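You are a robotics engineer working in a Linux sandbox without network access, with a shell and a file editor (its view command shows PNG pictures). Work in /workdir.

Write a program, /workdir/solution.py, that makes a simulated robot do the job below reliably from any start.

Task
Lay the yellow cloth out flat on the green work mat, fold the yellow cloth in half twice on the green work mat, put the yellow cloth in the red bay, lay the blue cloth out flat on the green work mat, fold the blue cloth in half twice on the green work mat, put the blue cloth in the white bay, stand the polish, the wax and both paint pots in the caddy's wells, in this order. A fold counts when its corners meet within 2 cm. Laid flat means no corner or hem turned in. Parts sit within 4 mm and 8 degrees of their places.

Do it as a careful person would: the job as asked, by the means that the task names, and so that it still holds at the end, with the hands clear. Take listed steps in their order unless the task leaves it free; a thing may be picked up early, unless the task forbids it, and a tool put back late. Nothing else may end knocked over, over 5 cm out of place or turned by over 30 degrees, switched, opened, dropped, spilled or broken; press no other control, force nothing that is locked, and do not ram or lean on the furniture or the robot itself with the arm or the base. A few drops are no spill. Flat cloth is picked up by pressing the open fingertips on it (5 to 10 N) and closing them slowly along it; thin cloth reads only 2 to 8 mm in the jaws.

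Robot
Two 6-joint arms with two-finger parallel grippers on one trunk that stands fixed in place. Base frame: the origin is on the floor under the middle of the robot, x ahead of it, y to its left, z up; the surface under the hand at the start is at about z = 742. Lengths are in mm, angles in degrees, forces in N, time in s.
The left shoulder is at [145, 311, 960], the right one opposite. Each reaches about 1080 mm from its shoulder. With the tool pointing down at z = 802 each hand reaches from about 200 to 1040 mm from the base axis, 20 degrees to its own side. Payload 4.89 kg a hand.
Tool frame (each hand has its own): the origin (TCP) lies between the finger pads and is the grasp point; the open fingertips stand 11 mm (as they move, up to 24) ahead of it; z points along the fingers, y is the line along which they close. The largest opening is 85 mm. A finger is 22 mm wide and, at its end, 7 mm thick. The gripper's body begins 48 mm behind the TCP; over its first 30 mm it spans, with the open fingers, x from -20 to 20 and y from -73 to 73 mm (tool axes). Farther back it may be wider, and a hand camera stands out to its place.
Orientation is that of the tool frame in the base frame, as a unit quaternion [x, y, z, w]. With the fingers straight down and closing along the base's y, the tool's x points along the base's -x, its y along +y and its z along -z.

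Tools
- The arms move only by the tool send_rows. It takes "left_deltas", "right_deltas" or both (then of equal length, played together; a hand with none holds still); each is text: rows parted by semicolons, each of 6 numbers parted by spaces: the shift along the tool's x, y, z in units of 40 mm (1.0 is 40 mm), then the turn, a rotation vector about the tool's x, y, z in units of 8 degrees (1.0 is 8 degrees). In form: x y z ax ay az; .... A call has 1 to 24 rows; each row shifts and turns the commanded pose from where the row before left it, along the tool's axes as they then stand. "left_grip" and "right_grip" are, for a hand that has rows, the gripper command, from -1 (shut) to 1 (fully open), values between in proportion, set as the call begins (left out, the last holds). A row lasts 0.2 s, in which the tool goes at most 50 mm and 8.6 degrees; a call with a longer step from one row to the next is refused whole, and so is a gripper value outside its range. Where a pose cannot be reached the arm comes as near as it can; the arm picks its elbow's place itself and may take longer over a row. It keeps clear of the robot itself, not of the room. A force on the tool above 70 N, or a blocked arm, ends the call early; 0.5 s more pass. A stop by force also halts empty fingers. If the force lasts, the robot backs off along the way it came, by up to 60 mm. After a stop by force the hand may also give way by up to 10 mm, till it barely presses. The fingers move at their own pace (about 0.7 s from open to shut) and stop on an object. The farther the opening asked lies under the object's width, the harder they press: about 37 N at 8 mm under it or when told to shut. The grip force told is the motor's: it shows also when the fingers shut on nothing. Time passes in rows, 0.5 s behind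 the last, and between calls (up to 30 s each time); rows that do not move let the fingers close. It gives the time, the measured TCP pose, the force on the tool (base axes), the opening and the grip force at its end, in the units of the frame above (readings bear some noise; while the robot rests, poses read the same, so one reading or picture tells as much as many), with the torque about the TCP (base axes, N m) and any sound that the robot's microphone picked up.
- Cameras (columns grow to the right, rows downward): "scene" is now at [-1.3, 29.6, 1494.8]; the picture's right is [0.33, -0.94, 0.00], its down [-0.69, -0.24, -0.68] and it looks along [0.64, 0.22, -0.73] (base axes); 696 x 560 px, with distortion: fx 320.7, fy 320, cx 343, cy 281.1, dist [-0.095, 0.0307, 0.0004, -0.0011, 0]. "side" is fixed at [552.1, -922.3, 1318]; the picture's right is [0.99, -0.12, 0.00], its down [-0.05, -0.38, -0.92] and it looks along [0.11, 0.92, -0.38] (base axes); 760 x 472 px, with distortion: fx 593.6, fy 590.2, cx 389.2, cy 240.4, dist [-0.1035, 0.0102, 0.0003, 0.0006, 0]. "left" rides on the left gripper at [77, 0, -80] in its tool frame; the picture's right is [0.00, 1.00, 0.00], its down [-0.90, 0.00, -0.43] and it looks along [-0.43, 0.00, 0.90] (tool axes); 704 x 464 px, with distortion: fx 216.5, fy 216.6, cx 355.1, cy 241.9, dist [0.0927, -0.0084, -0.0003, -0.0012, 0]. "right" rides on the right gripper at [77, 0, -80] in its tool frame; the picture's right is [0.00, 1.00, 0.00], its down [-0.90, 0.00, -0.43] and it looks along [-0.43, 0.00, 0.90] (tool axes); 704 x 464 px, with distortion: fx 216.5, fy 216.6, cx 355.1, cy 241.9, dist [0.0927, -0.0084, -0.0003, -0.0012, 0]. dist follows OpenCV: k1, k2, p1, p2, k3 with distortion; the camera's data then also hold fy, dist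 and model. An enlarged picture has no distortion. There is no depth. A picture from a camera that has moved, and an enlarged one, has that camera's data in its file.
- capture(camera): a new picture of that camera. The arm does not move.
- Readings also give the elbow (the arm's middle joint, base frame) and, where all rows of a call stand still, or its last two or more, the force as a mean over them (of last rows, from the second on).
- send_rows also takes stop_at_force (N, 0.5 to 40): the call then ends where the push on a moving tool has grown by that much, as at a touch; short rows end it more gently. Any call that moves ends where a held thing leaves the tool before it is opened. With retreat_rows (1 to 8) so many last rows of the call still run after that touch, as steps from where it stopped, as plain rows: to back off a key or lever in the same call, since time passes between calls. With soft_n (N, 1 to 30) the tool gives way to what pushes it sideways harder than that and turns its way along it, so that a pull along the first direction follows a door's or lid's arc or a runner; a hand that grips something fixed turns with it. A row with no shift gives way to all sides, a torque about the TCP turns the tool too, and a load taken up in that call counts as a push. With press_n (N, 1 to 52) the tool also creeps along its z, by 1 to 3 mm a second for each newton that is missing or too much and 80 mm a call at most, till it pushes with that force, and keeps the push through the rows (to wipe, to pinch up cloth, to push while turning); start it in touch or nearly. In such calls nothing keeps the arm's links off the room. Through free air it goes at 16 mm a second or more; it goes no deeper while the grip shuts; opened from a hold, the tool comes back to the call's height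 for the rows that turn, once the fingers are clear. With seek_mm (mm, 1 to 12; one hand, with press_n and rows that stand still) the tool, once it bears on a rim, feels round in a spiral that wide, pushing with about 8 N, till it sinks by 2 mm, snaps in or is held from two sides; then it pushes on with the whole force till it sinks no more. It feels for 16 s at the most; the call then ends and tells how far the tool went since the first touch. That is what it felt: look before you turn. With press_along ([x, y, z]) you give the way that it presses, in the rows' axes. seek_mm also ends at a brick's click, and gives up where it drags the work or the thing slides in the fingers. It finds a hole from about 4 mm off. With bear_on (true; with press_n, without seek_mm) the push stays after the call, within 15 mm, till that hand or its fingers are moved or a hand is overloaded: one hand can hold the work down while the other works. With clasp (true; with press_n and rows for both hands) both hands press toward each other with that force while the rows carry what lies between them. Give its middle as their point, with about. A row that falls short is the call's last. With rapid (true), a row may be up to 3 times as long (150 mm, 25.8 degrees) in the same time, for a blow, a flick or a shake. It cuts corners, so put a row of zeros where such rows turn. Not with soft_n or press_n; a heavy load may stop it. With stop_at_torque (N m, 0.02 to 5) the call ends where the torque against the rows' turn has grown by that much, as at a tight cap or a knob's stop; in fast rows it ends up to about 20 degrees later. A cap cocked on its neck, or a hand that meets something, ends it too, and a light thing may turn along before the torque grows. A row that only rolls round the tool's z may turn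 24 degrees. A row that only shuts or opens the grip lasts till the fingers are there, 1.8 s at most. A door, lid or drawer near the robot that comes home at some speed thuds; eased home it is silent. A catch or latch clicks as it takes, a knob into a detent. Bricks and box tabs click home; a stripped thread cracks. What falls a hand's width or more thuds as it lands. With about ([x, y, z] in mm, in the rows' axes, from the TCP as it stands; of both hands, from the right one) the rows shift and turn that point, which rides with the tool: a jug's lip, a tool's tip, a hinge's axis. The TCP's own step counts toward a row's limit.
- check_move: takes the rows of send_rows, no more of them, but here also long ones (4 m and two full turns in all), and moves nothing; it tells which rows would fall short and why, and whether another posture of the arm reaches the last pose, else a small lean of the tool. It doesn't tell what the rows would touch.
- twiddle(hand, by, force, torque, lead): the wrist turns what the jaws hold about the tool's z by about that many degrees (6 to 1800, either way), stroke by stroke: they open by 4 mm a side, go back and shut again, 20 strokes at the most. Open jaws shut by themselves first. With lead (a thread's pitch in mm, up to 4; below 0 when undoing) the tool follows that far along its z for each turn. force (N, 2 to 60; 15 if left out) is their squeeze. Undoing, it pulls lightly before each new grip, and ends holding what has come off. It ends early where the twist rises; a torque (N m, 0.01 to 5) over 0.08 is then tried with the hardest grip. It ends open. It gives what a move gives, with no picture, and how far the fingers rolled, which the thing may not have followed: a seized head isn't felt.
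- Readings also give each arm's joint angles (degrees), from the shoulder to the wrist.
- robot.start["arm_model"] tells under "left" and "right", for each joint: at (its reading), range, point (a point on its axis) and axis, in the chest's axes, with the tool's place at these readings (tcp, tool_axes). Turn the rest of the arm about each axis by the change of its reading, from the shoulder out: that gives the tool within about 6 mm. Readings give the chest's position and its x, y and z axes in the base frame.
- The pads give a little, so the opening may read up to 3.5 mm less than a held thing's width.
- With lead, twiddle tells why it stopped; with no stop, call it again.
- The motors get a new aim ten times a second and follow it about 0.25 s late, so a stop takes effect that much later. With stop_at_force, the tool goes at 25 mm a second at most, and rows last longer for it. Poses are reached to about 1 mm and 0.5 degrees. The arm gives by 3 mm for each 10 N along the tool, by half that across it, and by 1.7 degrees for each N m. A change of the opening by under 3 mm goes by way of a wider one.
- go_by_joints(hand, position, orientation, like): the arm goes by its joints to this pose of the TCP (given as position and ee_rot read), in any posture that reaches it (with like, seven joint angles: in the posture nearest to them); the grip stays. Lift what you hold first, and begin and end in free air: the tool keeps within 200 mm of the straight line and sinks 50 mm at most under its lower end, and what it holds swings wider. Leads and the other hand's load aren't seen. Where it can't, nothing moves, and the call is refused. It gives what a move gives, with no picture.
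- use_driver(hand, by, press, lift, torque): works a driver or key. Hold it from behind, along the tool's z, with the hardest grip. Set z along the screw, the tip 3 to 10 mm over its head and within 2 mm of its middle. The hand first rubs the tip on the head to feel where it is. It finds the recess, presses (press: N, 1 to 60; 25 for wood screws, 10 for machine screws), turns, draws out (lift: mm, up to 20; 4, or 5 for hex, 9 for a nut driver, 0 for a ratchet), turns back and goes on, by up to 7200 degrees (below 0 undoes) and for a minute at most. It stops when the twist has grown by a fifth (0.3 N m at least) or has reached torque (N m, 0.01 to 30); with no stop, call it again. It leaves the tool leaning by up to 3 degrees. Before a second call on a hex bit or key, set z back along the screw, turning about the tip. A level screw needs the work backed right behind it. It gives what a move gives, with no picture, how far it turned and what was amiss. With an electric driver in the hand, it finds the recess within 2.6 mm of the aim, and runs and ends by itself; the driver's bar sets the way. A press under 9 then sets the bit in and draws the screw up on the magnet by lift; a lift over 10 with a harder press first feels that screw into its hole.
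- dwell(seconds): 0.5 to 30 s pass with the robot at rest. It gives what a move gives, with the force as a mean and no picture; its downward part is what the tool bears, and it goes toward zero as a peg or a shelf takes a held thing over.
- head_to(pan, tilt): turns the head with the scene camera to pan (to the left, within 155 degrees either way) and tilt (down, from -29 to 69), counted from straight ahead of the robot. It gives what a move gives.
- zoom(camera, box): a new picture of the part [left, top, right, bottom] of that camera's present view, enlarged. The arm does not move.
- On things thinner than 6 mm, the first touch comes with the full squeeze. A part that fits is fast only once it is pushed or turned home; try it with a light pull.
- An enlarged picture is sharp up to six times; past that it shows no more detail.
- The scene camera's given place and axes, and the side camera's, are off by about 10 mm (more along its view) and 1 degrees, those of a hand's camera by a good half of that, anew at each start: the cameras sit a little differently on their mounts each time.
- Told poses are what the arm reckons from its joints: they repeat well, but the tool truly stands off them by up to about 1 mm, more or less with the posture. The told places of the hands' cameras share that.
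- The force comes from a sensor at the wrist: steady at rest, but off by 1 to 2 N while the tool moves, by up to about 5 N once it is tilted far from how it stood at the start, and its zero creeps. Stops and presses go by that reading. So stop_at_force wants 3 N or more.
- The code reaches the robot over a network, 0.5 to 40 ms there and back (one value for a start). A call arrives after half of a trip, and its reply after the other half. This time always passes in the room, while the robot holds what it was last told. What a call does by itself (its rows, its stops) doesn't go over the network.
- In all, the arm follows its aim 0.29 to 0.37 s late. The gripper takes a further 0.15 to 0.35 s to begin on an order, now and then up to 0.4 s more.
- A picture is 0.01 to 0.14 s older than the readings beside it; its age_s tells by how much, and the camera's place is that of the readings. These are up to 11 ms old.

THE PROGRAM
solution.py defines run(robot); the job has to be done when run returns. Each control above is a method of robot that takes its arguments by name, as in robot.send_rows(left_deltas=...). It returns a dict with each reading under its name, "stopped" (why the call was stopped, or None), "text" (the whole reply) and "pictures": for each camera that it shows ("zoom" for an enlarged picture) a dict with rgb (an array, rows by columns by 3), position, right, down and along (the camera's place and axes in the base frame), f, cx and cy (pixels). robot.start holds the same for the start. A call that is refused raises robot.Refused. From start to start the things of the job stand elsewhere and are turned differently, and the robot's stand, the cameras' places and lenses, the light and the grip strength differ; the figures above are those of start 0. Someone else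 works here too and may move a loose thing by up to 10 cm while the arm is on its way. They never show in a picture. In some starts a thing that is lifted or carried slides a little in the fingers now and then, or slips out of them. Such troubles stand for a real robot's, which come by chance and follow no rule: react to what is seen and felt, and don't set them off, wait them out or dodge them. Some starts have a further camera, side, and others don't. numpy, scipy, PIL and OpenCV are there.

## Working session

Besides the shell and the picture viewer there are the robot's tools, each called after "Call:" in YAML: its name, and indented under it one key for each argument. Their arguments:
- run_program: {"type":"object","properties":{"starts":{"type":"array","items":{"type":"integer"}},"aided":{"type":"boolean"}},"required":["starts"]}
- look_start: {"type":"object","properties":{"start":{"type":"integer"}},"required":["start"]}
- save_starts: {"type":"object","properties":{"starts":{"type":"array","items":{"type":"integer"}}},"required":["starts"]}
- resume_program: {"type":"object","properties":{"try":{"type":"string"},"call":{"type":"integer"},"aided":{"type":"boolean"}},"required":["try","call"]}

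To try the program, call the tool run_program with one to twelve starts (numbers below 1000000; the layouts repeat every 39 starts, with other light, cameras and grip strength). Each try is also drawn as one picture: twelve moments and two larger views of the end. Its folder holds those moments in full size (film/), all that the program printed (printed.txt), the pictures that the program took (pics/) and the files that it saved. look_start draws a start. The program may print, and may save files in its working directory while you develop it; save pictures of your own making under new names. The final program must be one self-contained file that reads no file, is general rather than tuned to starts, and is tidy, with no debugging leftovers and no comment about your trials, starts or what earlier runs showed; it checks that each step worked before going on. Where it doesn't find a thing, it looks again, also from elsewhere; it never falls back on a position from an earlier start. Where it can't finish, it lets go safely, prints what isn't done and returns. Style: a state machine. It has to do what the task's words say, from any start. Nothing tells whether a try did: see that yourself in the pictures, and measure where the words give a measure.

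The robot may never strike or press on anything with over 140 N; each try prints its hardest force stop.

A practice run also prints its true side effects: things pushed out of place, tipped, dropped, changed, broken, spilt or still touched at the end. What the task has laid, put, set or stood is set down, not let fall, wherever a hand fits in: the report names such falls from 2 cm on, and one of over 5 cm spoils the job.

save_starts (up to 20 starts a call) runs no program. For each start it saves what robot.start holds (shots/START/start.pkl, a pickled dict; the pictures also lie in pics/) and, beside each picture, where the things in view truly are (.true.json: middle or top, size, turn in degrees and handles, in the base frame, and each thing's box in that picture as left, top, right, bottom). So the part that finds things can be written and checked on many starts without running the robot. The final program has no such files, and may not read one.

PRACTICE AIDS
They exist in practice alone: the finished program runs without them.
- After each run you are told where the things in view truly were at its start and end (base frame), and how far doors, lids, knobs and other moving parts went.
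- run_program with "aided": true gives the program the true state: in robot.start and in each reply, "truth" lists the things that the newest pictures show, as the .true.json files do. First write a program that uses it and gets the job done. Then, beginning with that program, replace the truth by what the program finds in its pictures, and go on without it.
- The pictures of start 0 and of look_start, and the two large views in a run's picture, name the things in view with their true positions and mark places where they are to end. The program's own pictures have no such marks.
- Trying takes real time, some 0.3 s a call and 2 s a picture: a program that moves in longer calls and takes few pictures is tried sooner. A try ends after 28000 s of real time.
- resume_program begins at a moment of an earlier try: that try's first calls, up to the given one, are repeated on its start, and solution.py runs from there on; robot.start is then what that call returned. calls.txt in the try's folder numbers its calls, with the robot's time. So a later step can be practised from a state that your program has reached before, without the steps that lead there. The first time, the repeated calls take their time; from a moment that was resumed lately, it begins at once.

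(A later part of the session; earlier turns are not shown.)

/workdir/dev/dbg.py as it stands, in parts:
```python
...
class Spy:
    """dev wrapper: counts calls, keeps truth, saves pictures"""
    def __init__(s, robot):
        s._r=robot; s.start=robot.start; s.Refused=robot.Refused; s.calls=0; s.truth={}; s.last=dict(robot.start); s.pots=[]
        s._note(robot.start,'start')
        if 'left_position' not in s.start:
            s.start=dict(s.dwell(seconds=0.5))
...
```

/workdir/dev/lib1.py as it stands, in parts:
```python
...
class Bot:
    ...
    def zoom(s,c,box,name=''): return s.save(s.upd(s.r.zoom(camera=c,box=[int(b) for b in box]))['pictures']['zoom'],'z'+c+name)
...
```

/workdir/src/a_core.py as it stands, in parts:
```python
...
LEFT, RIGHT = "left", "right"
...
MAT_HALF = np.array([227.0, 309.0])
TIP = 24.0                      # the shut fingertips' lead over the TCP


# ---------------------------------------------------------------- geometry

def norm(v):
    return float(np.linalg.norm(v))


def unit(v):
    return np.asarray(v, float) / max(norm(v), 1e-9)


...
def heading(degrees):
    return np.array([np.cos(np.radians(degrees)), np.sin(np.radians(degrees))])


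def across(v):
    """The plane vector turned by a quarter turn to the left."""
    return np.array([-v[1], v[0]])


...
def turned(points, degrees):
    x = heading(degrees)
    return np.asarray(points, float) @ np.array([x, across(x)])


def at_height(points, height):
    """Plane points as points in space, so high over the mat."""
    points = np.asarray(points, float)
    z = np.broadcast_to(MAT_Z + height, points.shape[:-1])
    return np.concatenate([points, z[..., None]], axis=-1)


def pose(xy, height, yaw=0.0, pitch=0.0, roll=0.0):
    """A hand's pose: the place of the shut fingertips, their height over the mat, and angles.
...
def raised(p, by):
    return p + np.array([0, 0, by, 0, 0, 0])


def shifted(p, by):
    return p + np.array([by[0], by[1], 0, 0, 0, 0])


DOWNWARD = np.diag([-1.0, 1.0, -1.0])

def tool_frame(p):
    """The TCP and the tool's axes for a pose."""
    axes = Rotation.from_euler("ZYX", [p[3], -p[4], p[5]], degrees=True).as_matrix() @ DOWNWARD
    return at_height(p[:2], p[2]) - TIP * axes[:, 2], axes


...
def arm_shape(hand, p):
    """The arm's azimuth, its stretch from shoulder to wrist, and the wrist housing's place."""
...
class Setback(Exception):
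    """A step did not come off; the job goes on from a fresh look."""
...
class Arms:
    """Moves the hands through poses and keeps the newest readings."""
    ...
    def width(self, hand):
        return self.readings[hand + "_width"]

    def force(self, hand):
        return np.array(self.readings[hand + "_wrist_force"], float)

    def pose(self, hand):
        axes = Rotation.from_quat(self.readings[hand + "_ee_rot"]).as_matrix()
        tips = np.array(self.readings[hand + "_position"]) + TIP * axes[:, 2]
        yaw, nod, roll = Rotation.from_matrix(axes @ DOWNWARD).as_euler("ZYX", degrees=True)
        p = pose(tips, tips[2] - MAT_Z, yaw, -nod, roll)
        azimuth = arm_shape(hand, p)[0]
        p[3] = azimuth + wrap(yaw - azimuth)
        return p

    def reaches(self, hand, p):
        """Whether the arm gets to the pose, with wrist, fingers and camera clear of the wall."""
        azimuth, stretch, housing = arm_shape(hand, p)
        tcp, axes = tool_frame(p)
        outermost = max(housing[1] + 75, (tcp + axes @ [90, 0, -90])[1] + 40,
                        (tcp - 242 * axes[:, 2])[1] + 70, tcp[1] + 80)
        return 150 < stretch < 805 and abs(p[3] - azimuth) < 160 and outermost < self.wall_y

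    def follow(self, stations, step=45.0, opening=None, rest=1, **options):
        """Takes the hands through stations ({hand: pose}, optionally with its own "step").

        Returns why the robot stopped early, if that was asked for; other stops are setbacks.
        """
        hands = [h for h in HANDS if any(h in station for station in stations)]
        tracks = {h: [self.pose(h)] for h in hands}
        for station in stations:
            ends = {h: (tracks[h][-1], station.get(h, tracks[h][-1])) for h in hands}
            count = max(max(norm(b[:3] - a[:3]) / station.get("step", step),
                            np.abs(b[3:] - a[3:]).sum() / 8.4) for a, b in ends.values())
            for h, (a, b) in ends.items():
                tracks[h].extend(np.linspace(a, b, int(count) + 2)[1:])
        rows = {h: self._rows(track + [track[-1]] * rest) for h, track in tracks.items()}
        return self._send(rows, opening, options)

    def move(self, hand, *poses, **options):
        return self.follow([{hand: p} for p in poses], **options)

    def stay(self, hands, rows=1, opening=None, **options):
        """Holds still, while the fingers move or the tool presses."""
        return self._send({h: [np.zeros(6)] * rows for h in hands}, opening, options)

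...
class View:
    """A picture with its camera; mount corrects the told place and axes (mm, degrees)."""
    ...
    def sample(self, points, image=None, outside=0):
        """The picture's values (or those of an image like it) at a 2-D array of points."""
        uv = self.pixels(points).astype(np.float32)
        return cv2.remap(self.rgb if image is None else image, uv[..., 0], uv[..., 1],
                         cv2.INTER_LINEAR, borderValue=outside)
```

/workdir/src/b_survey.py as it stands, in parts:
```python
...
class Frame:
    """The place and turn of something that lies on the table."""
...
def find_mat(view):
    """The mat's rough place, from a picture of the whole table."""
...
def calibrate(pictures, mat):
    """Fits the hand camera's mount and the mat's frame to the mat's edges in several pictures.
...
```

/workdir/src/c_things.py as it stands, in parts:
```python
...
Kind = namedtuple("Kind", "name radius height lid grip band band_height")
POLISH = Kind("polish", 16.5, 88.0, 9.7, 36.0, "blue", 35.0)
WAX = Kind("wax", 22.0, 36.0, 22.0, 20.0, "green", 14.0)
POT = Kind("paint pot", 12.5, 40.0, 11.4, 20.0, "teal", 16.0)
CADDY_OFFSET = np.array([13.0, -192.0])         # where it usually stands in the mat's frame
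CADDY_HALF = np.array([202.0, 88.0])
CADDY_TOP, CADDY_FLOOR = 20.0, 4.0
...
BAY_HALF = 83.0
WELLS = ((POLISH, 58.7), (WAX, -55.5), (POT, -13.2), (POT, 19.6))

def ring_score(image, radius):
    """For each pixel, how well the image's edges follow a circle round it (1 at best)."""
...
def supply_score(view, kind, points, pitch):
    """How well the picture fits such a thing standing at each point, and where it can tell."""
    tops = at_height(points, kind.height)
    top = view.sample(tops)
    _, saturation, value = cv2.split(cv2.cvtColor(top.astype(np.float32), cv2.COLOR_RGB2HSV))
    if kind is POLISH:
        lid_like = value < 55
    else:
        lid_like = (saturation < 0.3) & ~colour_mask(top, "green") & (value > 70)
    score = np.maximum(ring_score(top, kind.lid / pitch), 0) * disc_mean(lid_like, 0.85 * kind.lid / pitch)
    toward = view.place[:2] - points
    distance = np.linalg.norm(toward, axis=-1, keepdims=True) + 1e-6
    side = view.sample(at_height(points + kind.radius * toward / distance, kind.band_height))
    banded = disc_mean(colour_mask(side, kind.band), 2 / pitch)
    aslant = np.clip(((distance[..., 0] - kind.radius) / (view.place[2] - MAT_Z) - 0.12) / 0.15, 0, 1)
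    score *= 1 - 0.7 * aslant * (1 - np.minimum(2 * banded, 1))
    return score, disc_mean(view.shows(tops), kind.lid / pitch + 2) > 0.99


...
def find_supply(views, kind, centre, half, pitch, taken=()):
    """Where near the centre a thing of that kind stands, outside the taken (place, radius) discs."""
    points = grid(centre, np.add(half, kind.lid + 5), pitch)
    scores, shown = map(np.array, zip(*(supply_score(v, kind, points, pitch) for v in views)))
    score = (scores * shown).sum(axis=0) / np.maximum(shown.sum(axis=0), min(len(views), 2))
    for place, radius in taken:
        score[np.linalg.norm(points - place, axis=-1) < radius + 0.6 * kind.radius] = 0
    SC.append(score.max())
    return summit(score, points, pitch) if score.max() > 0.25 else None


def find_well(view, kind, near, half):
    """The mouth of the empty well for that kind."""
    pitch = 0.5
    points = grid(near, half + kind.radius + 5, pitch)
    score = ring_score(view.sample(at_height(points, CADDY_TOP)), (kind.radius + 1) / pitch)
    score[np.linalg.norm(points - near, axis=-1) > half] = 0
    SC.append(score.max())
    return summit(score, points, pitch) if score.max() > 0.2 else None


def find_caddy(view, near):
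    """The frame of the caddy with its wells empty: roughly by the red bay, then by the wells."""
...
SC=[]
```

```bash
cd /workdir && python3 - <<'E'
s=open('/workdir/src/c_things.py').read()
s=s.replace('WELLS = ((POLISH, 58.7), (WAX, -55.5), (POT, -13.2), (POT, 19.6))','WELLS = ((POLISH, 58.5), (WAX, -56.3), (POT, -13.8), (POT, 19.1))')
s=s.replace('ring_score(view.sample(at_height(points, CADDY_TOP))','ring_score(view.sample(at_height(points, CADDY_TOP - 1))')
s=s.replace('9.7, 36.0,','9.7, 30.0,')
s=s.replace('    SC.append(score.max())\n','').replace('SC=[]\n','')
open('/workdir/src/c_things.py','w').write(s)
s=open('/workdir/src/a_core.py').read()
s=s.replace('''    def follow(self''','''    def leaned(self, hand, p):
        """The pose, with the tool leaning as far from or toward the arm's base as reach needs."""
        radial = np.r_[0, 0, 0, 0, heading(arm_shape(hand, p)[0] - p[3])]
        for lean in sorted(range(-44, 45, 4), key=abs):
            if self.reaches(hand, p + lean * radial):
                return p + lean * radial
        return None

    def pitched(self, hand, poses, most=32):
        """The poses with the least common pitch that brings them all within reach."""
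        for pitch in sorted(range(-most, most + 1, 4), key=abs):
            tried = [p + [0, 0, 0, 0, pitch, 0] for p in poses]
            if all(self.reaches(hand, p) for p in tried):
                return tried
        return None

    def follow(self''')
s=s.replace('''    def stay(self''','''    def travel(self, goals, opening=None):
        """Takes hands up, over the things on the table and down to their goals ({hand: pose})."""
        def aloft(hand, p):
            high = raised(p, max(CLEAR - p[2], 0))
            leaned = self.leaned(hand, high)
            return high if leaned is None else leaned

        self.follow([{h: aloft(h, self.pose(h)) for h in goals},
                     {h: aloft(h, p) for h, p in goals.items()}, goals], opening=opening)

    def stay(self''')
s=s.replace('''over the TCP
''','''over the TCP
CLEAR = 115.0                   # fingertips so high pass over all that stands on the table
''',1)
s=s.replace('''            for h, (a, b) in ends.items():
                tracks[h].extend(np.linspace(a, b, int(count) + 2)[1:])''','''            for h, (a, b) in ends.items():
                tracks[h].extend(np.linspace(a, b, int(np.ceil(count)) + 1)[1:])''')
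s+='''

class Eye:
    """The left hand's camera."""

    def __init__(self, arms):
        self.arms = arms
        self.mount = np.zeros(6)
        self.lens = arms.robot.capture(camera=LEFT)["pictures"][LEFT]
        tcp, axes = tool_frame(arms.pose(LEFT))
        self.seat = {name: axes.T @ self.lens[name] for name in ("right", "down", "along")}
        self.offset = axes.T @ (self.lens["position"] - tcp)

    def whole(self):
        return View(self.arms.robot.capture(camera=LEFT)["pictures"][LEFT], self.mount)

    def enlarged(self, centre, half, height=0.0):
        """An enlarged picture of the level square round the centre."""
        tcp, axes = tool_frame(self.arms.pose(LEFT))
        camera = {**self.lens, **{name: axes @ v for name, v in self.seat.items()},
                  "position": tcp + axes @ self.offset}
        view = View(camera, self.mount)
        pixels = view.pixels(at_height(centre + half * SQUARE, height))
        low = np.clip(pixels.min(axis=0), 0, view.size - 40)
        high = np.clip(pixels.max(axis=0), low + 40, view.size)
        reply = self.arms.robot.zoom(camera=LEFT, box=[int(v) for v in (*low, *high)])
        return View(reply["pictures"]["zoom"], self.mount)
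'''
s=s.replace('''

# ---------------------------------------------------------------- geometry
''','''SQUARE = np.array([[-1.0, -1.0], [1.0, -1.0], [1.0, 1.0], [-1.0, 1.0]])


# ---------------------------------------------------------------- geometry
''',1).replace('''def at_height''','''def gap_to_segment(points, a, b):
    points = np.asarray(points, float)
    share = np.clip((points - a) @ (b - a) / max(norm(b - a) ** 2, 1e-9), 0, 1)
    return np.linalg.norm(points - a - share[..., None] * (b - a), axis=-1)


def at_height''',1)
open('/workdir/src/a_core.py','w').write(s)
E
cat > src/e_bench.py <<'E'


# ---------------------------------------------------------------- the bench and its supplies

class Supply:
    def __init__(self, kind, well_y):
        self.kind, self.well_y = kind, well_y
        self.place = None
        self.stowed = False


class Bench:
    """Knows where the mat, the caddy and the supplies are, and handles the supplies."""

    def __init__(self, arms):
        self.arms = arms
        self.eye = Eye(arms)
        self.mat = self.caddy = None
        self.supplies = [Supply(kind, y) for kind, y in WELLS]

    def vantage(self, xy, height, yaw=0.0):
        p = self.arms.leaned(LEFT, pose(xy, height, yaw))
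        if p is None:
            raise Setback("no place to look from")
        return p

    def overviews(self):
        views = []
        for offset, height, yaw in (((30, 120), 320, 0), ((20, 90), 320, 75), ((120, 140), 220, 0),
                                    ((20, 40), 320, -75), ((0, -130), 200, -90)):
            self.arms.travel({LEFT: self.vantage(self.mat.at(offset), height, yaw), RIGHT: RIGHT_REST}, 85)
            views.append(self.eye.whole())
        return views

    def survey(self):
        """Finds the mat, calibrates the camera on it, and finds the caddy and the supplies."""
        robot = self.arms.robot
        self.mat = find_mat(View(robot.capture(camera="scene")["pictures"]["scene"]))
        for pan in (15, 40, -15):
            if self.mat is None:
                self.arms.travel({RIGHT: RIGHT_REST})
                robot.head_to(pan=pan, tilt=50)
                self.mat = find_mat(View(robot.capture(camera="scene")["pictures"]["scene"]))
        if self.mat is None:
            raise Setback("the mat is not to be seen")
        pictures = [view.picture for view in self.overviews()]
        self.eye.mount, self.mat, agreement = calibrate(pictures, self.mat)
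        if agreement < 0.7:
            raise Setback("the pictures of the mat disagree")
        self.arms.wall_y = self.mat.centre[1] + WALL_OFFSET
        views = [View(picture, self.eye.mount) for picture in pictures]
        self.locate_caddy(views[::-1], Frame(self.mat.at(CADDY_OFFSET), self.mat.yaw))
        self.locate_supplies(views)

    def locate_caddy(self, views, near):
        for view in views:
            caddy = find_caddy(view, near)
            if caddy is not None:
                self.caddy = caddy
                return
        raise Setback("the caddy is not to be seen")

    def loose(self):
        """The supplies that are known to stand outside the caddy."""
        return [s for s in self.supplies if not s.stowed and s.place is not None]

    def locate_supplies(self, views):
        taken = [(self.caddy.at([0, y]), 35) for _, y in WELLS]
        for supply in self.supplies:
            if not supply.stowed:
                supply.place = find_supply(views, supply.kind, self.mat.at([90, 150]), (310, 300), 1.5, taken)
                if supply.place is not None:
                    taken.append((supply.place, supply.kind.radius))

    def sight(self, kind, near, yaw, foot=0.0, half=25):
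        """Looks closely for such a thing, standing with its foot so high."""
        top = foot + kind.height
        self.arms.travel({LEFT: self.vantage(near, max(top + 75, CLEAR), yaw)}, 85)
        view = self.eye.enlarged(near, half + kind.lid + 12, top)
        lifted = kind._replace(height=top, band_height=kind.band_height + 3 * foot)
        return find_supply([view], lifted, near, half, 0.7)

    def grips(self, supply, goal=None):
        """The pose to take a supply with most room for the fingers, and the same at the goal."""
        others = [s for s in self.loose() if s is not supply]
        choices = []
        for yaw in range(-120, 91, 15):
            ends = [pose(xy, supply.kind.grip + lift, yaw)
                    for lift in (0, 55) for xy in (supply.place, supply.place if goal is None else goal)]
            ends = self.arms.pitched(LEFT, ends, 24)
            if ends is None:
                continue
            jaws = supply.place + np.outer([-1, 1], heading(yaw + 90)) * (supply.kind.radius + 28)
            gaps = [gap_to_segment(s.place, *jaws) - s.kind.radius for s in others]
            gaps.extend((np.abs(self.caddy.offsets(jaws)) - CADDY_HALF).max(axis=1))
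            choices.append((min(gaps + [35]) - 0.6 * abs(ends[0][4]) - 0.02 * abs(yaw), ends[:2]))
        return max(choices, key=lambda choice: choice[0])[1] if choices else None

    def take(self, supply, goal=None):
        """Grips a supply where a last look finds it; returns the poses that grips() gives."""
        kind = supply.kind
        ends = self.grips(supply, goal)
        if ends is None:
            raise Setback(f"the {kind.name} is out of reach")
        supply.place = self.sight(kind, supply.place, ends[0][3])
        if supply.place is None:
            raise Setback(f"the {kind.name} is no longer where it was")
        grip = np.r_[supply.place, ends[0][2:]]
        self.arms.move(LEFT, raised(grip, kind.height - kind.grip + 10), opening=2 * kind.radius + 22)
        if self.arms.move(LEFT, grip, step=5, stop_at_force=5):
            raise Setback(f"the fingers met something beside the {kind.name}")
        self.arms.stay([LEFT], 2, opening=2 * kind.radius - 10)
        if not self.holds(kind):
            raise Setback(f"the fingers missed the {kind.name}")
        return grip, ends[1]

    def holds(self, kind):
        return abs(self.arms.width(LEFT) + 1 - 2 * kind.radius) < 4

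    def carry_height(self, supply, start, goal):
        """How high a supply's foot must be to pass over what stands along a straight way."""
        tops = [s.kind.height for s in self.loose() if s is not supply
                and gap_to_segment(s.place, start, goal) < s.kind.radius + supply.kind.radius + 24]
        way = np.linspace(start, goal, 30)
        if (np.abs(self.caddy.offsets(way)) < CADDY_HALF + supply.kind.radius + 15).all(axis=1).any():
            tops.append(CADDY_TOP + 14)
        return max(tops, default=0) + 8

    def let_go(self, kind):
        self.arms.stay([LEFT], 2, opening=2 * kind.radius + 14)
        self.arms.move(LEFT, raised(self.arms.pose(LEFT), kind.height - kind.grip + 12), step=20)

    def in_the_way(self):
        return [s for s in self.loose() if self.mat.offsets(s.place)[0] - s.kind.radius < WORK_FAR]

    def park(self, supply):
        """Stands a supply behind the part of the mat that the cloths need."""
        def cost(offset):
            spot = self.mat.at(offset)
            crowded = any(norm(s.place - spot) < 75 for s in self.loose() if s is not supply)
            return (1000 * crowded + 4 * self.carry_height(supply, supply.place, spot)
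                    + 0.1 * norm(spot - supply.place) - offset[0])

        offsets = sorted(itertools.product((275, 255, 240, 225), range(-60, 261, 20)), key=cost)
        spot = next((self.mat.at(o) for o in offsets
                     if self.arms.reaches(LEFT, pose(self.mat.at(o) + [5, 0], 15))
                     and self.grips(supply, self.mat.at(o))), None)
        if spot is None:
            raise Setback(f"no room for the {supply.kind.name}")
        grip, goal = self.take(supply, spot)
        lift = self.carry_height(supply, supply.place, spot)
        supply.place = None
        self.arms.follow([{LEFT: raised(grip, lift), "step": 20}, {LEFT: raised(goal, lift)},
                          {LEFT: raised(goal, 4), "step": 20}], step=30)
        self.arms.move(LEFT, raised(goal, -4), step=2, stop_at_force=3)
        self.let_go(supply.kind)
        supply.place = self.sight(supply.kind, spot, goal[3])
        if supply.place is None:
            raise Setback(f"the {supply.kind.name} does not stand where it was put")

    def stow(self, supply):
        """Stands a supply in its well."""
        arms, kind, yaw = self.arms, supply.kind, self.caddy.yaw - 90
        well = self.caddy.at([0, supply.well_y])
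        arms.travel({LEFT: self.vantage(well, CLEAR, yaw)}, 85)
        well = find_well(self.eye.enlarged(well, 45, CADDY_TOP), kind, well, 12)
        if well is None:
            raise Setback(f"the well for the {kind.name} is not to be seen")
        grip = self.take(supply)[0]
        seated = pose(well, kind.grip + CADDY_FLOOR, yaw, grip[4])
        gate = np.r_[self.caddy.at([75, CADDY_HALF[1] + 50]), grip[2], seated[3:]]
        lift = self.carry_height(supply, grip[:2], gate[:2])
        supply.place = None
        above = raised(seated, CADDY_TOP + 18)
        arms.follow([{LEFT: raised(grip, lift), "step": 20}, {LEFT: np.r_[gate[:2], raised(grip, lift)[2:]]},
                     {LEFT: raised(gate, lift)}, {LEFT: np.r_[gate[:2], above[2:]]},
                     {LEFT: shifted(above, turned([75, 0], self.caddy.yaw))}, {LEFT: above}], step=35)
        arms.move(LEFT, raised(seated, -2), step=3, stop_at_force=3)
        DBG('ins', arms.pose(LEFT) - seated, arms.force(LEFT))
        if arms.pose(LEFT)[2] > seated[2] + 9:
            arms.stay([LEFT], 4, press_n=8, seek_mm=5)
            DBG('seek', arms.pose(LEFT) - seated, arms.force(LEFT))
        if arms.pose(LEFT)[2] > seated[2] + 9:
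            raise Setback(f"the {kind.name} does not go into its well")
        self.let_go(kind)
        seen = self.sight(kind, well, yaw, CADDY_FLOOR, 10)
        if seen is None or norm(seen - well) > 3.5:
            raise Setback(f"the {kind.name} does not stand in its well")
        supply.stowed = True
E
cat >> src/a_core.py <<'E'
E
python3 - <<'E'
s=open('/workdir/src/a_core.py').read()
s=s.replace('''TIP = 24.0 ''','''WALL_OFFSET = 545.0             # from the mat's middle to the wall on its left
WORK_FAR = 198.0                # the cloths need the mat up to so far behind its middle
TIP = 24.0 ''',1)
s=s.replace('''DOWNWARD = np.diag''','''RIGHT_REST = pose([400, -400], 200, 60)
DOWNWARD = np.diag''',1)
open('/workdir/src/a_core.py','w').write(s)
s=open('/workdir/src/c_things.py').read()
s=s.replace('if kind is POLISH:','if kind.name == POLISH.name:')
open('/workdir/src/c_things.py','w').write(s)
E
cat >> dev/dbg.py <<'E'
LOG=open('log.txt','w')
SPY=[]
def DBG(*a):
    s=SPY[0] if SPY else None
    print(f'[{s.calls} {s.last["time_s"]:.0f}s]' if s else '',*a,file=LOG,flush=True)
E
sed -i 's/s._r=robot; s.start/SPY.append(s); s._r=robot; s.start/' dev/dbg.py
cat > dev/e7.py <<'E'
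def run(robot):
    S=Spy(robot); A=Arms(S); B=Bench(A)
    B.survey(); DBG('survey',B.eye.mount,[s.place for s in B.supplies])
    fails=0
    for phase in ('park','stow'):
        while fails<5:
            try:
                if any(s.place is None and not s.stowed for s in B.supplies): B.locate_supplies(B.overviews()); DBG('relocated',[s.place for s in B.supplies])
                todo=sorted(B.in_the_way(),key=lambda s:(s.kind is not POLISH,-s.place[0])) if phase=='park' else B.loose()
                if not todo: break
                getattr(B,phase)(todo[0]); DBG(phase,todo[0].kind.name,todo[0].place)
            except Setback as e:
                fails+=1; DBG('SETBACK',e,A.pose(LEFT),A.width(LEFT)); print(phase,e)
                A.stay([LEFT],2,opening=min(85,A.width(LEFT)+15))
    A.travel({LEFT:pose(B.mat.at([0,100]),250)})
E
cat > dev/mk.sh <<'E'
#!/bin/bash
cd /workdir; cat src/*.py dev/dbg.py "$@" > solution.py; python3 -m pyflakes solution.py 2>/dev/null | head; python3 -c "import ast;ast.parse(open('/workdir/solution.py').read())"; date
E
chmod +x dev/mk.sh; dev/mk.sh dev/e7.py
```

```text
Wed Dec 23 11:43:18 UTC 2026
```

Call:
run_program:
  starts: [9,31,37,18]
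  aided: true

```text
start 9: the program ran to its end; ended at 278 s after 151 calls; force stops 0; side effects: none; picture: runs/011_start9/film.png
truly, at the start (base frame, mm): yellow cloth middle [577.0, 478.0, 757.0], its own corners [[488.0, 483.0, 753.0], [555.0, 456.0, 741.0], [635.0, 413.0, 741.0], [572.0, 491.0, 784.0]], 21% lying open; green work mat top [640.0, 45.0, 742.0], turned -90.0 degrees; red bay top [539.0, -147.0, 746.0], turned -90.0 degrees; blue cloth middle [835.0, 431.0, 754.0], its own corners [[746.0, 468.0, 741.0], [803.0, 400.0, 741.0], [932.0, 356.0, 741.0], [829.0, 525.0, 744.0]], 35% lying open; white bay top [767.0, -147.0, 746.0], turned -90.0 degrees; polish bottle middle [751.0, -18.0, 786.0], turned -68.0 degrees; wax tin middle [745.0, 46.0, 760.0], turned 97.0 degrees; paint pot middle [694.0, 103.0, 762.0], turned 69.0 degrees; paint pot middle [756.0, 197.0, 762.0], turned -164.0 degrees; polishing caddy middle [653.0, -147.0, 752.0], turned -90.0 degrees; instruction sheet middle [535.0, -400.0, 750.0], its own corners [[423.0, -338.0, 750.0], [438.0, -485.0, 750.0], [647.0, -463.0, 750.0], [632.0, -316.0, 750.0]], 100% lying open
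truly, at the end (base frame, mm): yellow cloth middle [577.0, 478.0, 757.0], its own corners [[488.0, 483.0, 753.0], [555.0, 456.0, 741.0], [635.0, 413.0, 741.0], [572.0, 491.0, 784.0]], 21% lying open; green work mat top [640.0, 45.0, 742.0], turned -90.0 degrees; red bay top [516.0, -156.0, 746.0], turned -90.0 degrees; blue cloth middle [835.0, 431.0, 754.0], its own corners [[746.0, 468.0, 741.0], [803.0, 400.0, 741.0], [932.0, 356.0, 741.0], [829.0, 525.0, 744.0]], 35% lying open; white bay top [744.0, -157.0, 746.0], turned -90.0 degrees; polish bottle middle [629.0, -97.0, 790.0], turned 159.0 degrees; wax tin middle [630.0, -212.0, 764.0], turned 48.0 degrees; paint pot middle [656.0, -170.0, 782.0], turned -22.0 degrees; paint pot middle [629.0, -169.0, 766.0], turned 139.0 degrees; instruction sheet middle [535.0, -400.0, 750.0], its own corners [[423.0, -338.0, 750.0], [438.0, -485.0, 750.0], [647.0, -463.0, 750.0], [632.0, -316.0, 750.0]], 100% lying open; polishing caddy middle [630.0, -157.0, 752.0], turned -90.0 degrees; parts scale tare button middle [729.0, -555.0, 769.0], slid to -0.0 (shut 0.0, open 2.0)
truly, parts that move: parts scale tare button slides from 0 (shut) to 2 (open) mm: -0 at the start, -0 to -0 on the way, -0 at the end
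stow the polish does not stand in its well
stow stopped in row 4 (left hand): it sank and bears again, or is held from two sides; the commanded pose is now the measured one
stow stopped in row 4 (left hand): it sank and bears again, or is held from two sides; the commanded pose is now the measured one

start 31: the program ran to its end; ended at 271 s after 145 calls; force stops 0; side effects: none; picture: runs/011_start31/film.png
truly, at the start (base frame, mm): yellow cloth middle [455.0, 610.0, 753.0], its own corners [[376.0, 665.0, 741.0], [428.0, 595.0, 741.0], [525.0, 531.0, 741.0], [557.0, 676.0, 743.0]], 31% lying open; green work mat top [540.0, 195.0, 742.0], turned -90.0 degrees; red bay top [439.0, 3.0, 746.0], turned -90.0 degrees; blue cloth middle [712.0, 601.0, 752.0], its own corners [[619.0, 636.0, 748.0], [682.0, 571.0, 740.0], [836.0, 531.0, 741.0], [722.0, 676.0, 740.0]], 38% lying open; white bay top [667.0, 3.0, 746.0], turned -90.0 degrees; polish bottle middle [692.0, 444.0, 786.0], turned -170.0 degrees; wax tin middle [631.0, 344.0, 760.0], turned 101.0 degrees; paint pot middle [598.0, 436.0, 762.0], turned 145.0 degrees; paint pot middle [730.0, 493.0, 762.0], turned 2.0 degrees; polishing caddy middle [553.0, 3.0, 752.0], turned -90.0 degrees; instruction sheet middle [435.0, -250.0, 750.0], its own corners [[323.0, -187.0, 750.0], [338.0, -335.0, 750.0], [547.0, -313.0, 750.0], [532.0, -166.0, 750.0]], 100% lying open
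truly, at the end (base frame, mm): yellow cloth middle [455.0, 610.0, 753.0], its own corners [[376.0, 665.0, 741.0], [428.0, 595.0, 741.0], [525.0, 531.0, 741.0], [557.0, 676.0, 743.0]], 31% lying open; green work mat top [540.0, 195.0, 742.0], turned -90.0 degrees; red bay top [430.0, 9.0, 746.0], turned -90.0 degrees; blue cloth middle [712.0, 601.0, 752.0], its own corners [[619.0, 636.0, 748.0], [682.0, 571.0, 740.0], [836.0, 531.0, 741.0], [722.0, 676.0, 740.0]], 38% lying open; white bay top [658.0, 8.0, 746.0], turned -90.0 degrees; polish bottle middle [544.0, 68.0, 790.0], turned 144.0 degrees; wax tin middle [544.0, -49.0, 764.0], turned 58.0 degrees; paint pot middle [727.0, 17.0, 758.0], turned -173.0 degrees; paint pot middle [544.0, -6.0, 766.0], turned -60.0 degrees; instruction sheet middle [435.0, -250.0, 750.0], its own corners [[323.0, -187.0, 750.0], [338.0, -335.0, 750.0], [547.0, -313.0, 750.0], [532.0, -166.0, 750.0]], 100% lying open; parts scale tare button middle [629.0, -405.0, 769.0], slid to -0.0 (shut 0.0, open 2.0); parts scale middle [715.0, -350.0, 759.0], turned -90.0 degrees; 3 mm silver hex key middle [662.0, -591.0, 751.0], turned -10.0 degrees; art brush middle [700.0, -492.0, 755.0], turned -1.0 degrees; polishing caddy middle [544.0, 8.0, 752.0], turned -90.0 degrees; small screwdriver middle [685.0, -636.0, 758.0], turned 7.0 degrees
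truly, parts that move: parts scale tare button slides from 0 (shut) to 2 (open) mm: -0 at the start, -0 to -0 on the way, -0 at the end
stow stopped in row 4 (left hand): it sank and bears again, or is held from two sides; the commanded pose is now the measured one
stow stopped in row 4 (left hand): it sank and bears again, or is held from two sides; the commanded pose is now the measured one
stow stopped in row 4 (left hand): it sank and bears again, or is held from two sides; the commanded pose is now the measured one
stow the paint pot does not go into its well

start 37: the program ran to its end; ended at 223 s after 122 calls; force stops 1, the hardest at 71 N; side effects: none; picture: runs/011_start37/film.png
truly, at the start (base frame, mm): yellow cloth middle [639.0, 594.0, 757.0], its own corners [[575.0, 661.0, 747.0], [609.0, 599.0, 741.0], [660.0, 501.0, 741.0], [755.0, 628.0, 743.0]], 28% lying open; green work mat top [740.0, 145.0, 742.0], turned -90.0 degrees; red bay top [639.0, -47.0, 746.0], turned -90.0 degrees; blue cloth middle [923.0, 562.0, 753.0], its own corners [[826.0, 562.0, 743.0], [902.0, 516.0, 741.0], [1060.0, 533.0, 741.0], [887.0, 657.0, 742.0]], 37% lying open; white bay top [867.0, -47.0, 746.0], turned -90.0 degrees; polish bottle middle [870.0, 92.0, 786.0], turned -151.0 degrees; wax tin middle [733.0, 246.0, 760.0], turned 44.0 degrees; paint pot middle [937.0, 285.0, 762.0], turned 143.0 degrees; paint pot middle [696.0, 413.0, 762.0], turned 68.0 degrees; polishing caddy middle [753.0, -47.0, 752.0], turned -90.0 degrees; instruction sheet middle [635.0, -300.0, 750.0], its own corners [[523.0, -238.0, 750.0], [538.0, -385.0, 750.0], [747.0, -363.0, 750.0], [732.0, -216.0, 750.0]], 100% lying open
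truly, at the end (base frame, mm): yellow cloth middle [639.0, 594.0, 757.0], its own corners [[575.0, 661.0, 747.0], [609.0, 599.0, 741.0], [660.0, 501.0, 741.0], [755.0, 628.0, 743.0]], 28% lying open; green work mat top [740.0, 145.0, 742.0], turned -90.0 degrees; red bay top [631.0, -48.0, 746.0], turned -89.0 degrees; blue cloth middle [923.0, 562.0, 753.0], its own corners [[826.0, 562.0, 743.0], [902.0, 516.0, 741.0], [1060.0, 533.0, 741.0], [887.0, 657.0, 742.0]], 37% lying open; white bay top [859.0, -45.0, 746.0], turned -89.0 degrees; polish bottle middle [744.0, 15.0, 790.0], turned 116.0 degrees; wax tin middle [1012.0, 320.0, 762.0], turned -6.0 degrees; paint pot middle [1028.0, 421.0, 752.0], turned -102.0 degrees; paint pot middle [987.0, 379.0, 752.0], turned 41.0 degrees; instruction sheet middle [635.0, -300.0, 750.0], its own corners [[523.0, -238.0, 750.0], [538.0, -385.0, 750.0], [747.0, -363.0, 750.0], [732.0, -216.0, 750.0]], 100% lying open; polishing caddy middle [745.0, -47.0, 752.0], turned -89.0 degrees
park stopped in row 3 (left hand): the force on the tool passed its limit at 71 N (the readings are from after the stop); the commanded pose is now the measured one
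park the wax does not stand where it was put
park the paint pot does not stand where it was put
stow the polish does not stand in its well

start 18: the program ran to its end; ended at 252 s after 135 calls; force stops 0; side effects: none; picture: runs/011_start18/film.png
truly, at the start (base frame, mm): yellow cloth middle [421.0, 742.0, 756.0], its own corners [[332.0, 773.0, 748.0], [394.0, 728.0, 741.0], [496.0, 684.0, 741.0], [439.0, 757.0, 795.0]], 21% lying open; green work mat top [490.0, 295.0, 742.0], turned -90.0 degrees; red bay top [389.0, 103.0, 746.0], turned -90.0 degrees; blue cloth middle [648.0, 684.0, 755.0], its own corners [[544.0, 726.0, 746.0], [617.0, 663.0, 741.0], [745.0, 599.0, 741.0], [667.0, 780.0, 741.0]], 33% lying open; white bay top [617.0, 103.0, 746.0], turned -90.0 degrees; polish bottle middle [641.0, 456.0, 786.0], turned -33.0 degrees; wax tin middle [680.0, 329.0, 760.0], turned 6.0 degrees; paint pot middle [586.0, 462.0, 762.0], turned -91.0 degrees; paint pot middle [433.0, 261.0, 762.0], turned -75.0 degrees; polishing caddy middle [503.0, 103.0, 752.0], turned -90.0 degrees; instruction sheet middle [385.0, -150.0, 750.0], its own corners [[273.0, -87.0, 750.0], [288.0, -235.0, 750.0], [497.0, -213.0, 750.0], [482.0, -65.0, 750.0]], 100% lying open; desk lamp middle [846.0, -125.0, 978.0], turned -78.0 degrees; parts scale middle [665.0, -250.0, 759.0], turned -90.0 degrees; parts scale tare button middle [579.0, -305.0, 769.0], slid to -0.0 (shut 0.0, open 2.0)
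truly, at the end (base frame, mm): yellow cloth middle [421.0, 742.0, 756.0], its own corners [[332.0, 773.0, 748.0], [394.0, 728.0, 741.0], [496.0, 684.0, 741.0], [439.0, 757.0, 795.0]], 21% lying open; green work mat top [490.0, 295.0, 742.0], turned -90.0 degrees; red bay top [387.0, 105.0, 746.0], turned -90.0 degrees; blue cloth middle [648.0, 684.0, 755.0], its own corners [[544.0, 726.0, 746.0], [617.0, 663.0, 741.0], [745.0, 599.0, 741.0], [667.0, 780.0, 741.0]], 33% lying open; white bay top [615.0, 105.0, 746.0], turned -90.0 degrees; polish bottle middle [500.0, 165.0, 790.0], turned -68.0 degrees; wax tin middle [501.0, 49.0, 764.0], turned -38.0 degrees; paint pot middle [501.0, 94.0, 768.0], turned 180.0 degrees; paint pot middle [497.0, 77.0, 801.0], turned -165.0 degrees; parts scale tare button middle [579.0, -305.0, 769.0], slid to -0.0 (shut 0.0, open 2.0); 3 mm silver hex key middle [612.0, -491.0, 751.0], turned -10.0 degrees; small screwdriver middle [635.0, -536.0, 758.0], turned 7.0 degrees; instruction sheet middle [385.0, -150.0, 750.0], its own corners [[273.0, -87.0, 750.0], [288.0, -235.0, 750.0], [497.0, -213.0, 750.0], [482.0, -65.0, 750.0]], 100% lying open; art brush middle [650.0, -392.0, 755.0], turned -1.0 degrees; art brush middle [665.0, -420.0, 755.0], turned 2.0 degrees; parts scale middle [665.0, -250.0, 759.0], turned -90.0 degrees
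truly, parts that move: parts scale tare button slides from 0 (shut) to 2 (open) mm: -0 at the start, -0 to -0 on the way, -0 at the end
stow stopped in row 4 (left hand): it sank and bears again, or is held from two sides; the commanded pose is now the measured one
stow stopped in row 4 (left hand): it sank and bears again, or is held from two sides; the commanded pose is now the measured one
stow the paint pot does not go into its well
```

```bash
cd /workdir; for r in runs/011*; do echo $r; cut -c1-200 $r/log.txt; done
```

```text
runs/011_start18
[12 14s] survey [ -1.3   0.3 -13.8   0.1   0.2   0.1] [array([638.4, 453.7]), array([677.3, 328. ]), array([432.4, 260.2]), array([584.5, 460.6])]
[23 36s] park polish [762.7 452.8]
[34 51s] park wax [763.5 332.9]
[45 67s] park paint pot [762.9 532.8]
[56 85s] park paint pot [762.8 253.1]
[65 105s] ins [ 0.2 -0.3  7.2 -0.2 -0.   0.2] [ 1.3 -0.2  0.5]
[69 110s] stow polish None
[78 127s] ins [-1.  -0.2 18.5 -0.1  0.3 -0.2] [0.4 0.  0.5]
[79 132s] SETBACK stopped in row 4 (left hand): it sank and bears again, or is held from two sides; the commanded pose is now the measured one [502.   48.1  26.8 -90.4  -0.2   0.1] 44.9
[90 147s] relocated [None, None, array([762.8, 531.4]), array([760.4, 253.3])]
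[100 170s] ins [ 1.4 -0.3 19.2 -0.1 -0.2  0.1] [0.7 0.1 0. ]
[101 178s] SETBACK stopped in row 4 (left hand): it sank and bears again, or is held from two sides; the commanded pose is now the measured one [502.4  91.6  27.1 -90.2  -0.6   0.4] 24.4
[112 193s] relocated [None, None, array([760.2, 253.4]), None]
[122 213s] ins [-0.8 -1.8 37.5  0.2  0.2  0. ] [ 2.2 -3.2 -0.8]
[123 230s] seek [-3.9  1.9 36.9  0.   0.6 -0.1] [ 1.1 -5.9  5.4]
[123 230s] SETBACK the paint pot does not go into its well [497.5  80.6  60.9 -90.2   0.6  -0.1] 24.4
[134 246s] relocated [None, None, None, None]
runs/011_start31
[12 14s] survey [ 5.5  8.4  8.1 -0.2 -0.1  0.3] [array([690.1, 442.2]), array([629.9, 343.2]), array([596.9, 435.5]), array([729.3, 491.6])]
[23 36s] park polish [814.3 414.5]
[34 52s] park paint pot [816.4 254. ]
[45 68s] park wax [813.4 333.8]
[56 85s] park paint pot [815.1 173.9]
[66 107s] ins [-0.6 -0.1 18.7 -0.3  0.  -0.3] [ 1.1  0.3 -0.3]
[67 112s] SETBACK stopped in row 4 (left hand): it sank and bears again, or is held from two sides; the commanded pose is now the measured one [552.4  64.1  36.6 -90.2  -0.    0. ] 33.9
[78 127s] relocated [None, array([811., 334.]), array([813.2, 254.2]), array([811.7, 174.5])]
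[88 150s] ins [-0.8  0.8 18.6 -0.1 -0.   0.3] [1.3 0.3 0.1]
[89 154s] SETBACK stopped in row 4 (left hand): it sank and bears again, or is held from two sides; the commanded pose is now the measured one [552.5 -51.3  26.5 -90.2  -0.2  -0.2] 44.5
[100 169s] relocated [None, None, array([813.2, 254.3]), array([811.7, 174.6])]
[110 191s] ins [ 0.4 -0.8 18.  -0.1 -0.1  0.2] [ 1.2  0.5 -0.1]
[111 196s] SETBACK stopped in row 4 (left hand): it sank and bears again, or is held from two sides; the commanded pose is now the measured one [552.4  -9.3  25.8 -90.3   0.2  -0.3] 25.0
[122 210s] relocated [None, None, array([811.6, 174.5]), None]
[132 231s] ins [ 1.3 -2.1 38.3  0.1  0.3  0.2] [ 2.7 -3.2 -0.8]
[133 249s] seek [ 1.8  2.1 36.3  0.1  0.3 -0.3] [0.5 0.5 9.1]
[133 249s] SETBACK the paint pot does not go into its well [551.8 -17.6  60.3 -90.    0.3  -0.3] 25.0
[144 265s] relocated [None, None, None, None]
runs/011_start37
[12 13s] survey [ 4.8 -5.9  2.8 -0.2 -0.1  0.3] [array([867.4,  92.2]), array([732.4, 244.9]), array([933.7, 284.1]), array([694.3, 412.7])]
[23 36s] park polish [963.6 365. ]
[30 50s] SETBACK stopped in row 3 (left hand): the force on the tool passed its limit at 71 N (the readings are from after the stop); the commanded pose is now the measured one [972.4 364.9  66.5  14.
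[41 65s] relocated [array([956.6, 361.7]), array([732.2, 244.7]), array([694.7, 411.5]), None]
[52 87s] SETBACK the wax does not stand where it was put [964.  363.6 115.6  -0.    3.9   0.3] 85.1
[63 101s] relocated [array([956.9, 362.3]), None, array([695.4, 412.4]), None]
[74 124s] SETBACK the paint pot does not stand where it was put [964.7 403.5 115.5  -0.3   3.8   0.7] 85.1
[85 138s] relocated [array([957.3, 352. ]), None, None, None]
[95 154s] relocated [array([957.6, 352.2]), None, None, None]
[105 179s] ins [ 0.9  0.  16.   0.1 -0.1  0.1] [ 0.5  1.3 -0.7]
[106 197s] seek [-7.5  3.5  1.4  0.9  1.  -0. ] [-2.5 -9.4  7.7]
[110 202s] SETBACK the polish does not stand in its well [751.3  12.5 166.9 -90.   -0.    0. ] 85.1
[121 216s] relocated [None, None, None, None]
runs/011_start9
[12 13s] survey [-4.3 -3.  -4.6  0.6 -0.1  0.3] [array([749.4, -17.9]), array([744.3,  45.3]), array([755. , 195.5]), array([693.5, 102.4])]
[23 34s] park polish [865.3   4.5]
[34 50s] park paint pot [915.6 203.7]
[45 66s] park wax [913.9 123. ]
[56 83s] park paint pot [916.9 283.4]
[66 108s] ins [-0.3 -0.1 14.9 -0.2 -0.1 -0.3] [0.6 1.  1.1]
[67 126s] seek [-9.1 -8.6 -0.5  3.   0.4  0.4] [ 9.6 -1.3  8.7]
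[71 132s] SETBACK the polish does not stand in its well [653.2 -88.3 166.1 -90.4   0.   -0.6] 85.0
[82 146s] relocated [None, array([910.6, 123.7]), array([914.2, 281.6]), array([912.8, 202.8])]
[92 170s] ins [-0.2 -0.5  8.5  0.   0.2  0. ] [-0.4  0.3 -0.5]
[96 174s] stow wax None
[106 187s] relocated [None, None, array([912.6, 202.9]), array([914.3, 281.8])]
[116 208s] ins [ 0.  -0.1 17.1 -0.1 -0.1  0.1] [-1.1  0.   0.3]
[117 211s] SETBACK stopped in row 4 (left hand): it sank and bears again, or is held from two sides; the commanded pose is now the measured one [ 645.9 -170.7   26.1  -90.3   -0.     0.2] 24.5
[128 226s] relocated [None, None, array([914.2, 281.6]), None]
[138 248s] ins [ 3.1 -0.4 35.6  0.3  0.2  0.8] [ 4.2 -0.7  0.1]
[139 257s] SETBACK stopped in row 4 (left hand): it sank and bears again, or is held from two sides; the commanded pose is now the measured one [ 656.2 -169.3   43.7  -89.5   -0.4   -2.7] 24.8
[150 273s] relocated [None, None, None, None]
```

View /workdir/runs/011_start37/film.png

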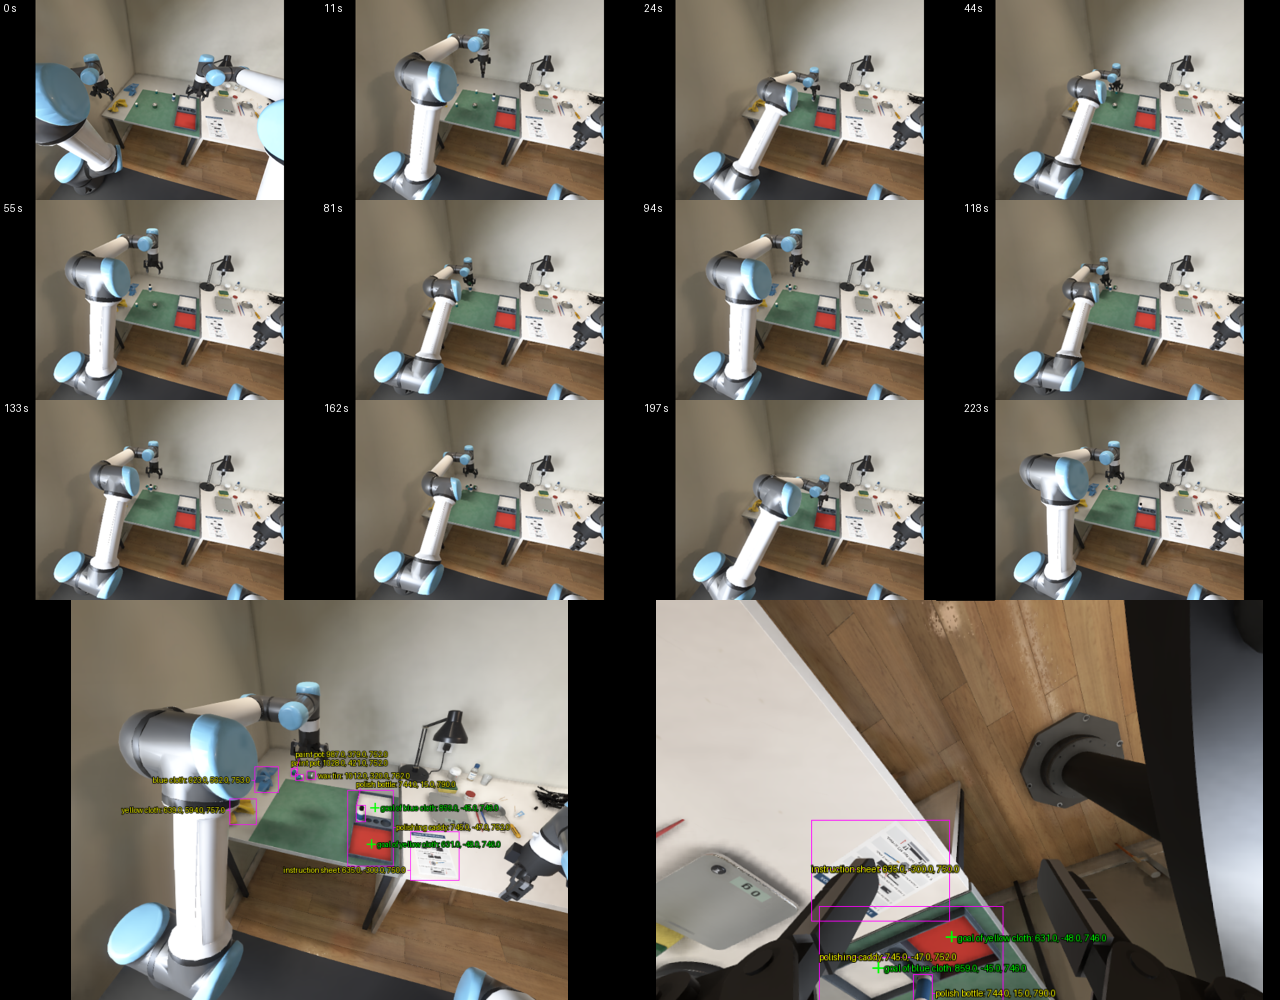

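```bash
cd /workdir && python3 - <<'E'
s=open('/workdir/src/e_bench.py').read()
i=s.index('    def park(self')
s=s[:i]+'''    def set_down(self, supply, offsets):
        """Stands a supply at the first of these places on the mat that is free and in reach."""
        spot = next((p for p in self.mat.at(offsets)
                     if all(norm(s.place - p) > 72 for s in self.loose() if s is not supply)
                     and self.arms.pitched(LEFT, [pose(p, 80)], 16) and self.grips(supply, p)), None)
        if spot is None:
            raise Setback(f"no room for the {supply.kind.name}")
        grip, goal = self.take(supply, spot)
        lift = self.carry_height(supply, supply.place, spot)
        supply.place = None
        self.arms.follow([{LEFT: raised(grip, lift), "step": 20}, {LEFT: raised(goal, lift)},
                          {LEFT: raised(goal, 5), "step": 20}], step=30)
        self.arms.move(LEFT, raised(goal, -4), step=2, stop_at_force=4)
        at = self.arms.pose(LEFT)
        self.let_go(supply.kind)
        supply.place = self.sight(supply.kind, spot, goal[3])
        if supply.place is None:
            raise Setback(f"the {supply.kind.name} does not stand where it was put")
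        DBG('  e', turned(supply.place - at[:2], -goal[3]), goal[3:5])

    def park(self, supply):
        """Stands a supply behind the part of the mat that the cloths need."""
        def cost(offset):
            spot = self.mat.at(offset)
            return 2 * self.carry_height(supply, supply.place, spot) + 0.1 * norm(spot - supply.place) - offset[0]

        self.set_down(supply, sorted(itertools.product((275, 255, 240, 225), range(-60, 261, 80)), key=cost))

    def stow(self, supply):
        """Stands a supply in its well."""
        arms, kind, yaw = self.arms, supply.kind, self.caddy.yaw - 90
        gate = self.caddy.at([75, CADDY_HALF[1] + 70])
        upright = self.grips(supply)
        if upright is None or upright[0][4]:
            self.set_down(supply, self.mat.offsets(gate) + [[0, 0], [0, 80], [-80, 0], [-80, 80]])
        well = self.caddy.at([0, supply.well_y])
        arms.travel({LEFT: self.vantage(well, CADDY_TOP + 80, yaw)}, 85)
        well = find_well(self.eye.enlarged(well, 45, CADDY_TOP), kind, well, 12)
        if well is None:
            raise Setback(f"the well for the {kind.name} is not to be seen")
        self.caddy.centre += well - self.caddy.at([0, supply.well_y])
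        grip = self.take(supply)[0]
        low = kind.grip + self.carry_height(supply, grip[:2], gate)
        high = max(low, kind.grip + CADDY_TOP + 20)
        supply.place = None
        arms.follow([{LEFT: pose(grip, low, grip[3]), "step": 20}, {LEFT: pose(gate, low, grip[3])},
                     {LEFT: pose(gate, low, yaw)}, {LEFT: pose(gate, high, yaw)},
                     {LEFT: pose(self.caddy.at([75, supply.well_y]), high, yaw)},
                     {LEFT: pose(well, high, yaw)}], step=35)
        self.insert(kind, pose(well, kind.grip + CADDY_FLOOR, yaw))
        self.let_go(kind)
        seen = self.sight(kind, well, yaw, CADDY_FLOOR, 10)
        DBG('  seen', None if seen is None else seen - well)
        if seen is None or norm(seen - well) > 4:
            raise Setback(f"the {kind.name} does not stand in its well")
        supply.stowed = True

    def insert(self, kind, seated):
        """Lowers the held supply into a well; off the rim it steps away from where it touched."""
        arms = self.arms
        for _ in range(12):
            arms.move(LEFT, raised(seated, CADDY_TOP + 3), step=10)
            arms.move(LEFT, raised(seated, CADDY_TOP + 1), raised(seated, -3), step=2.5, stop_at_force=5)
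            DBG('  ins', arms.pose(LEFT) - seated, arms.force(LEFT))
            if arms.pose(LEFT)[2] > seated[2] + 5:
                free = arms.moment(LEFT)
                arms.stay([LEFT], 5, press_n=8)
                twist = arms.moment(LEFT) - free
                DBG('  press', arms.pose(LEFT) - seated, arms.force(LEFT), 1000 * twist)
            if arms.pose(LEFT)[2] < seated[2] + 9:
                return
            seated = shifted(seated, -1.3 * unit(across(twist)))
        raise Setback(f"the {kind.name} does not go into its well")
'''
s=s.replace("max(top + 75, CLEAR), yaw)","top + 80, yaw)")
open('/workdir/src/e_bench.py','w').write(s)
s=open('/workdir/src/a_core.py').read()
s=s.replace('''    def pose(self, hand)''','''    def moment(self, hand):
        return np.array(self.readings[hand + "_moment"], float)

    def pose(self, hand)''')
open('/workdir/src/a_core.py','w').write(s)
E
dev/mk.sh dev/e7.py
```

```text
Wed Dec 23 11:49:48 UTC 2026
```

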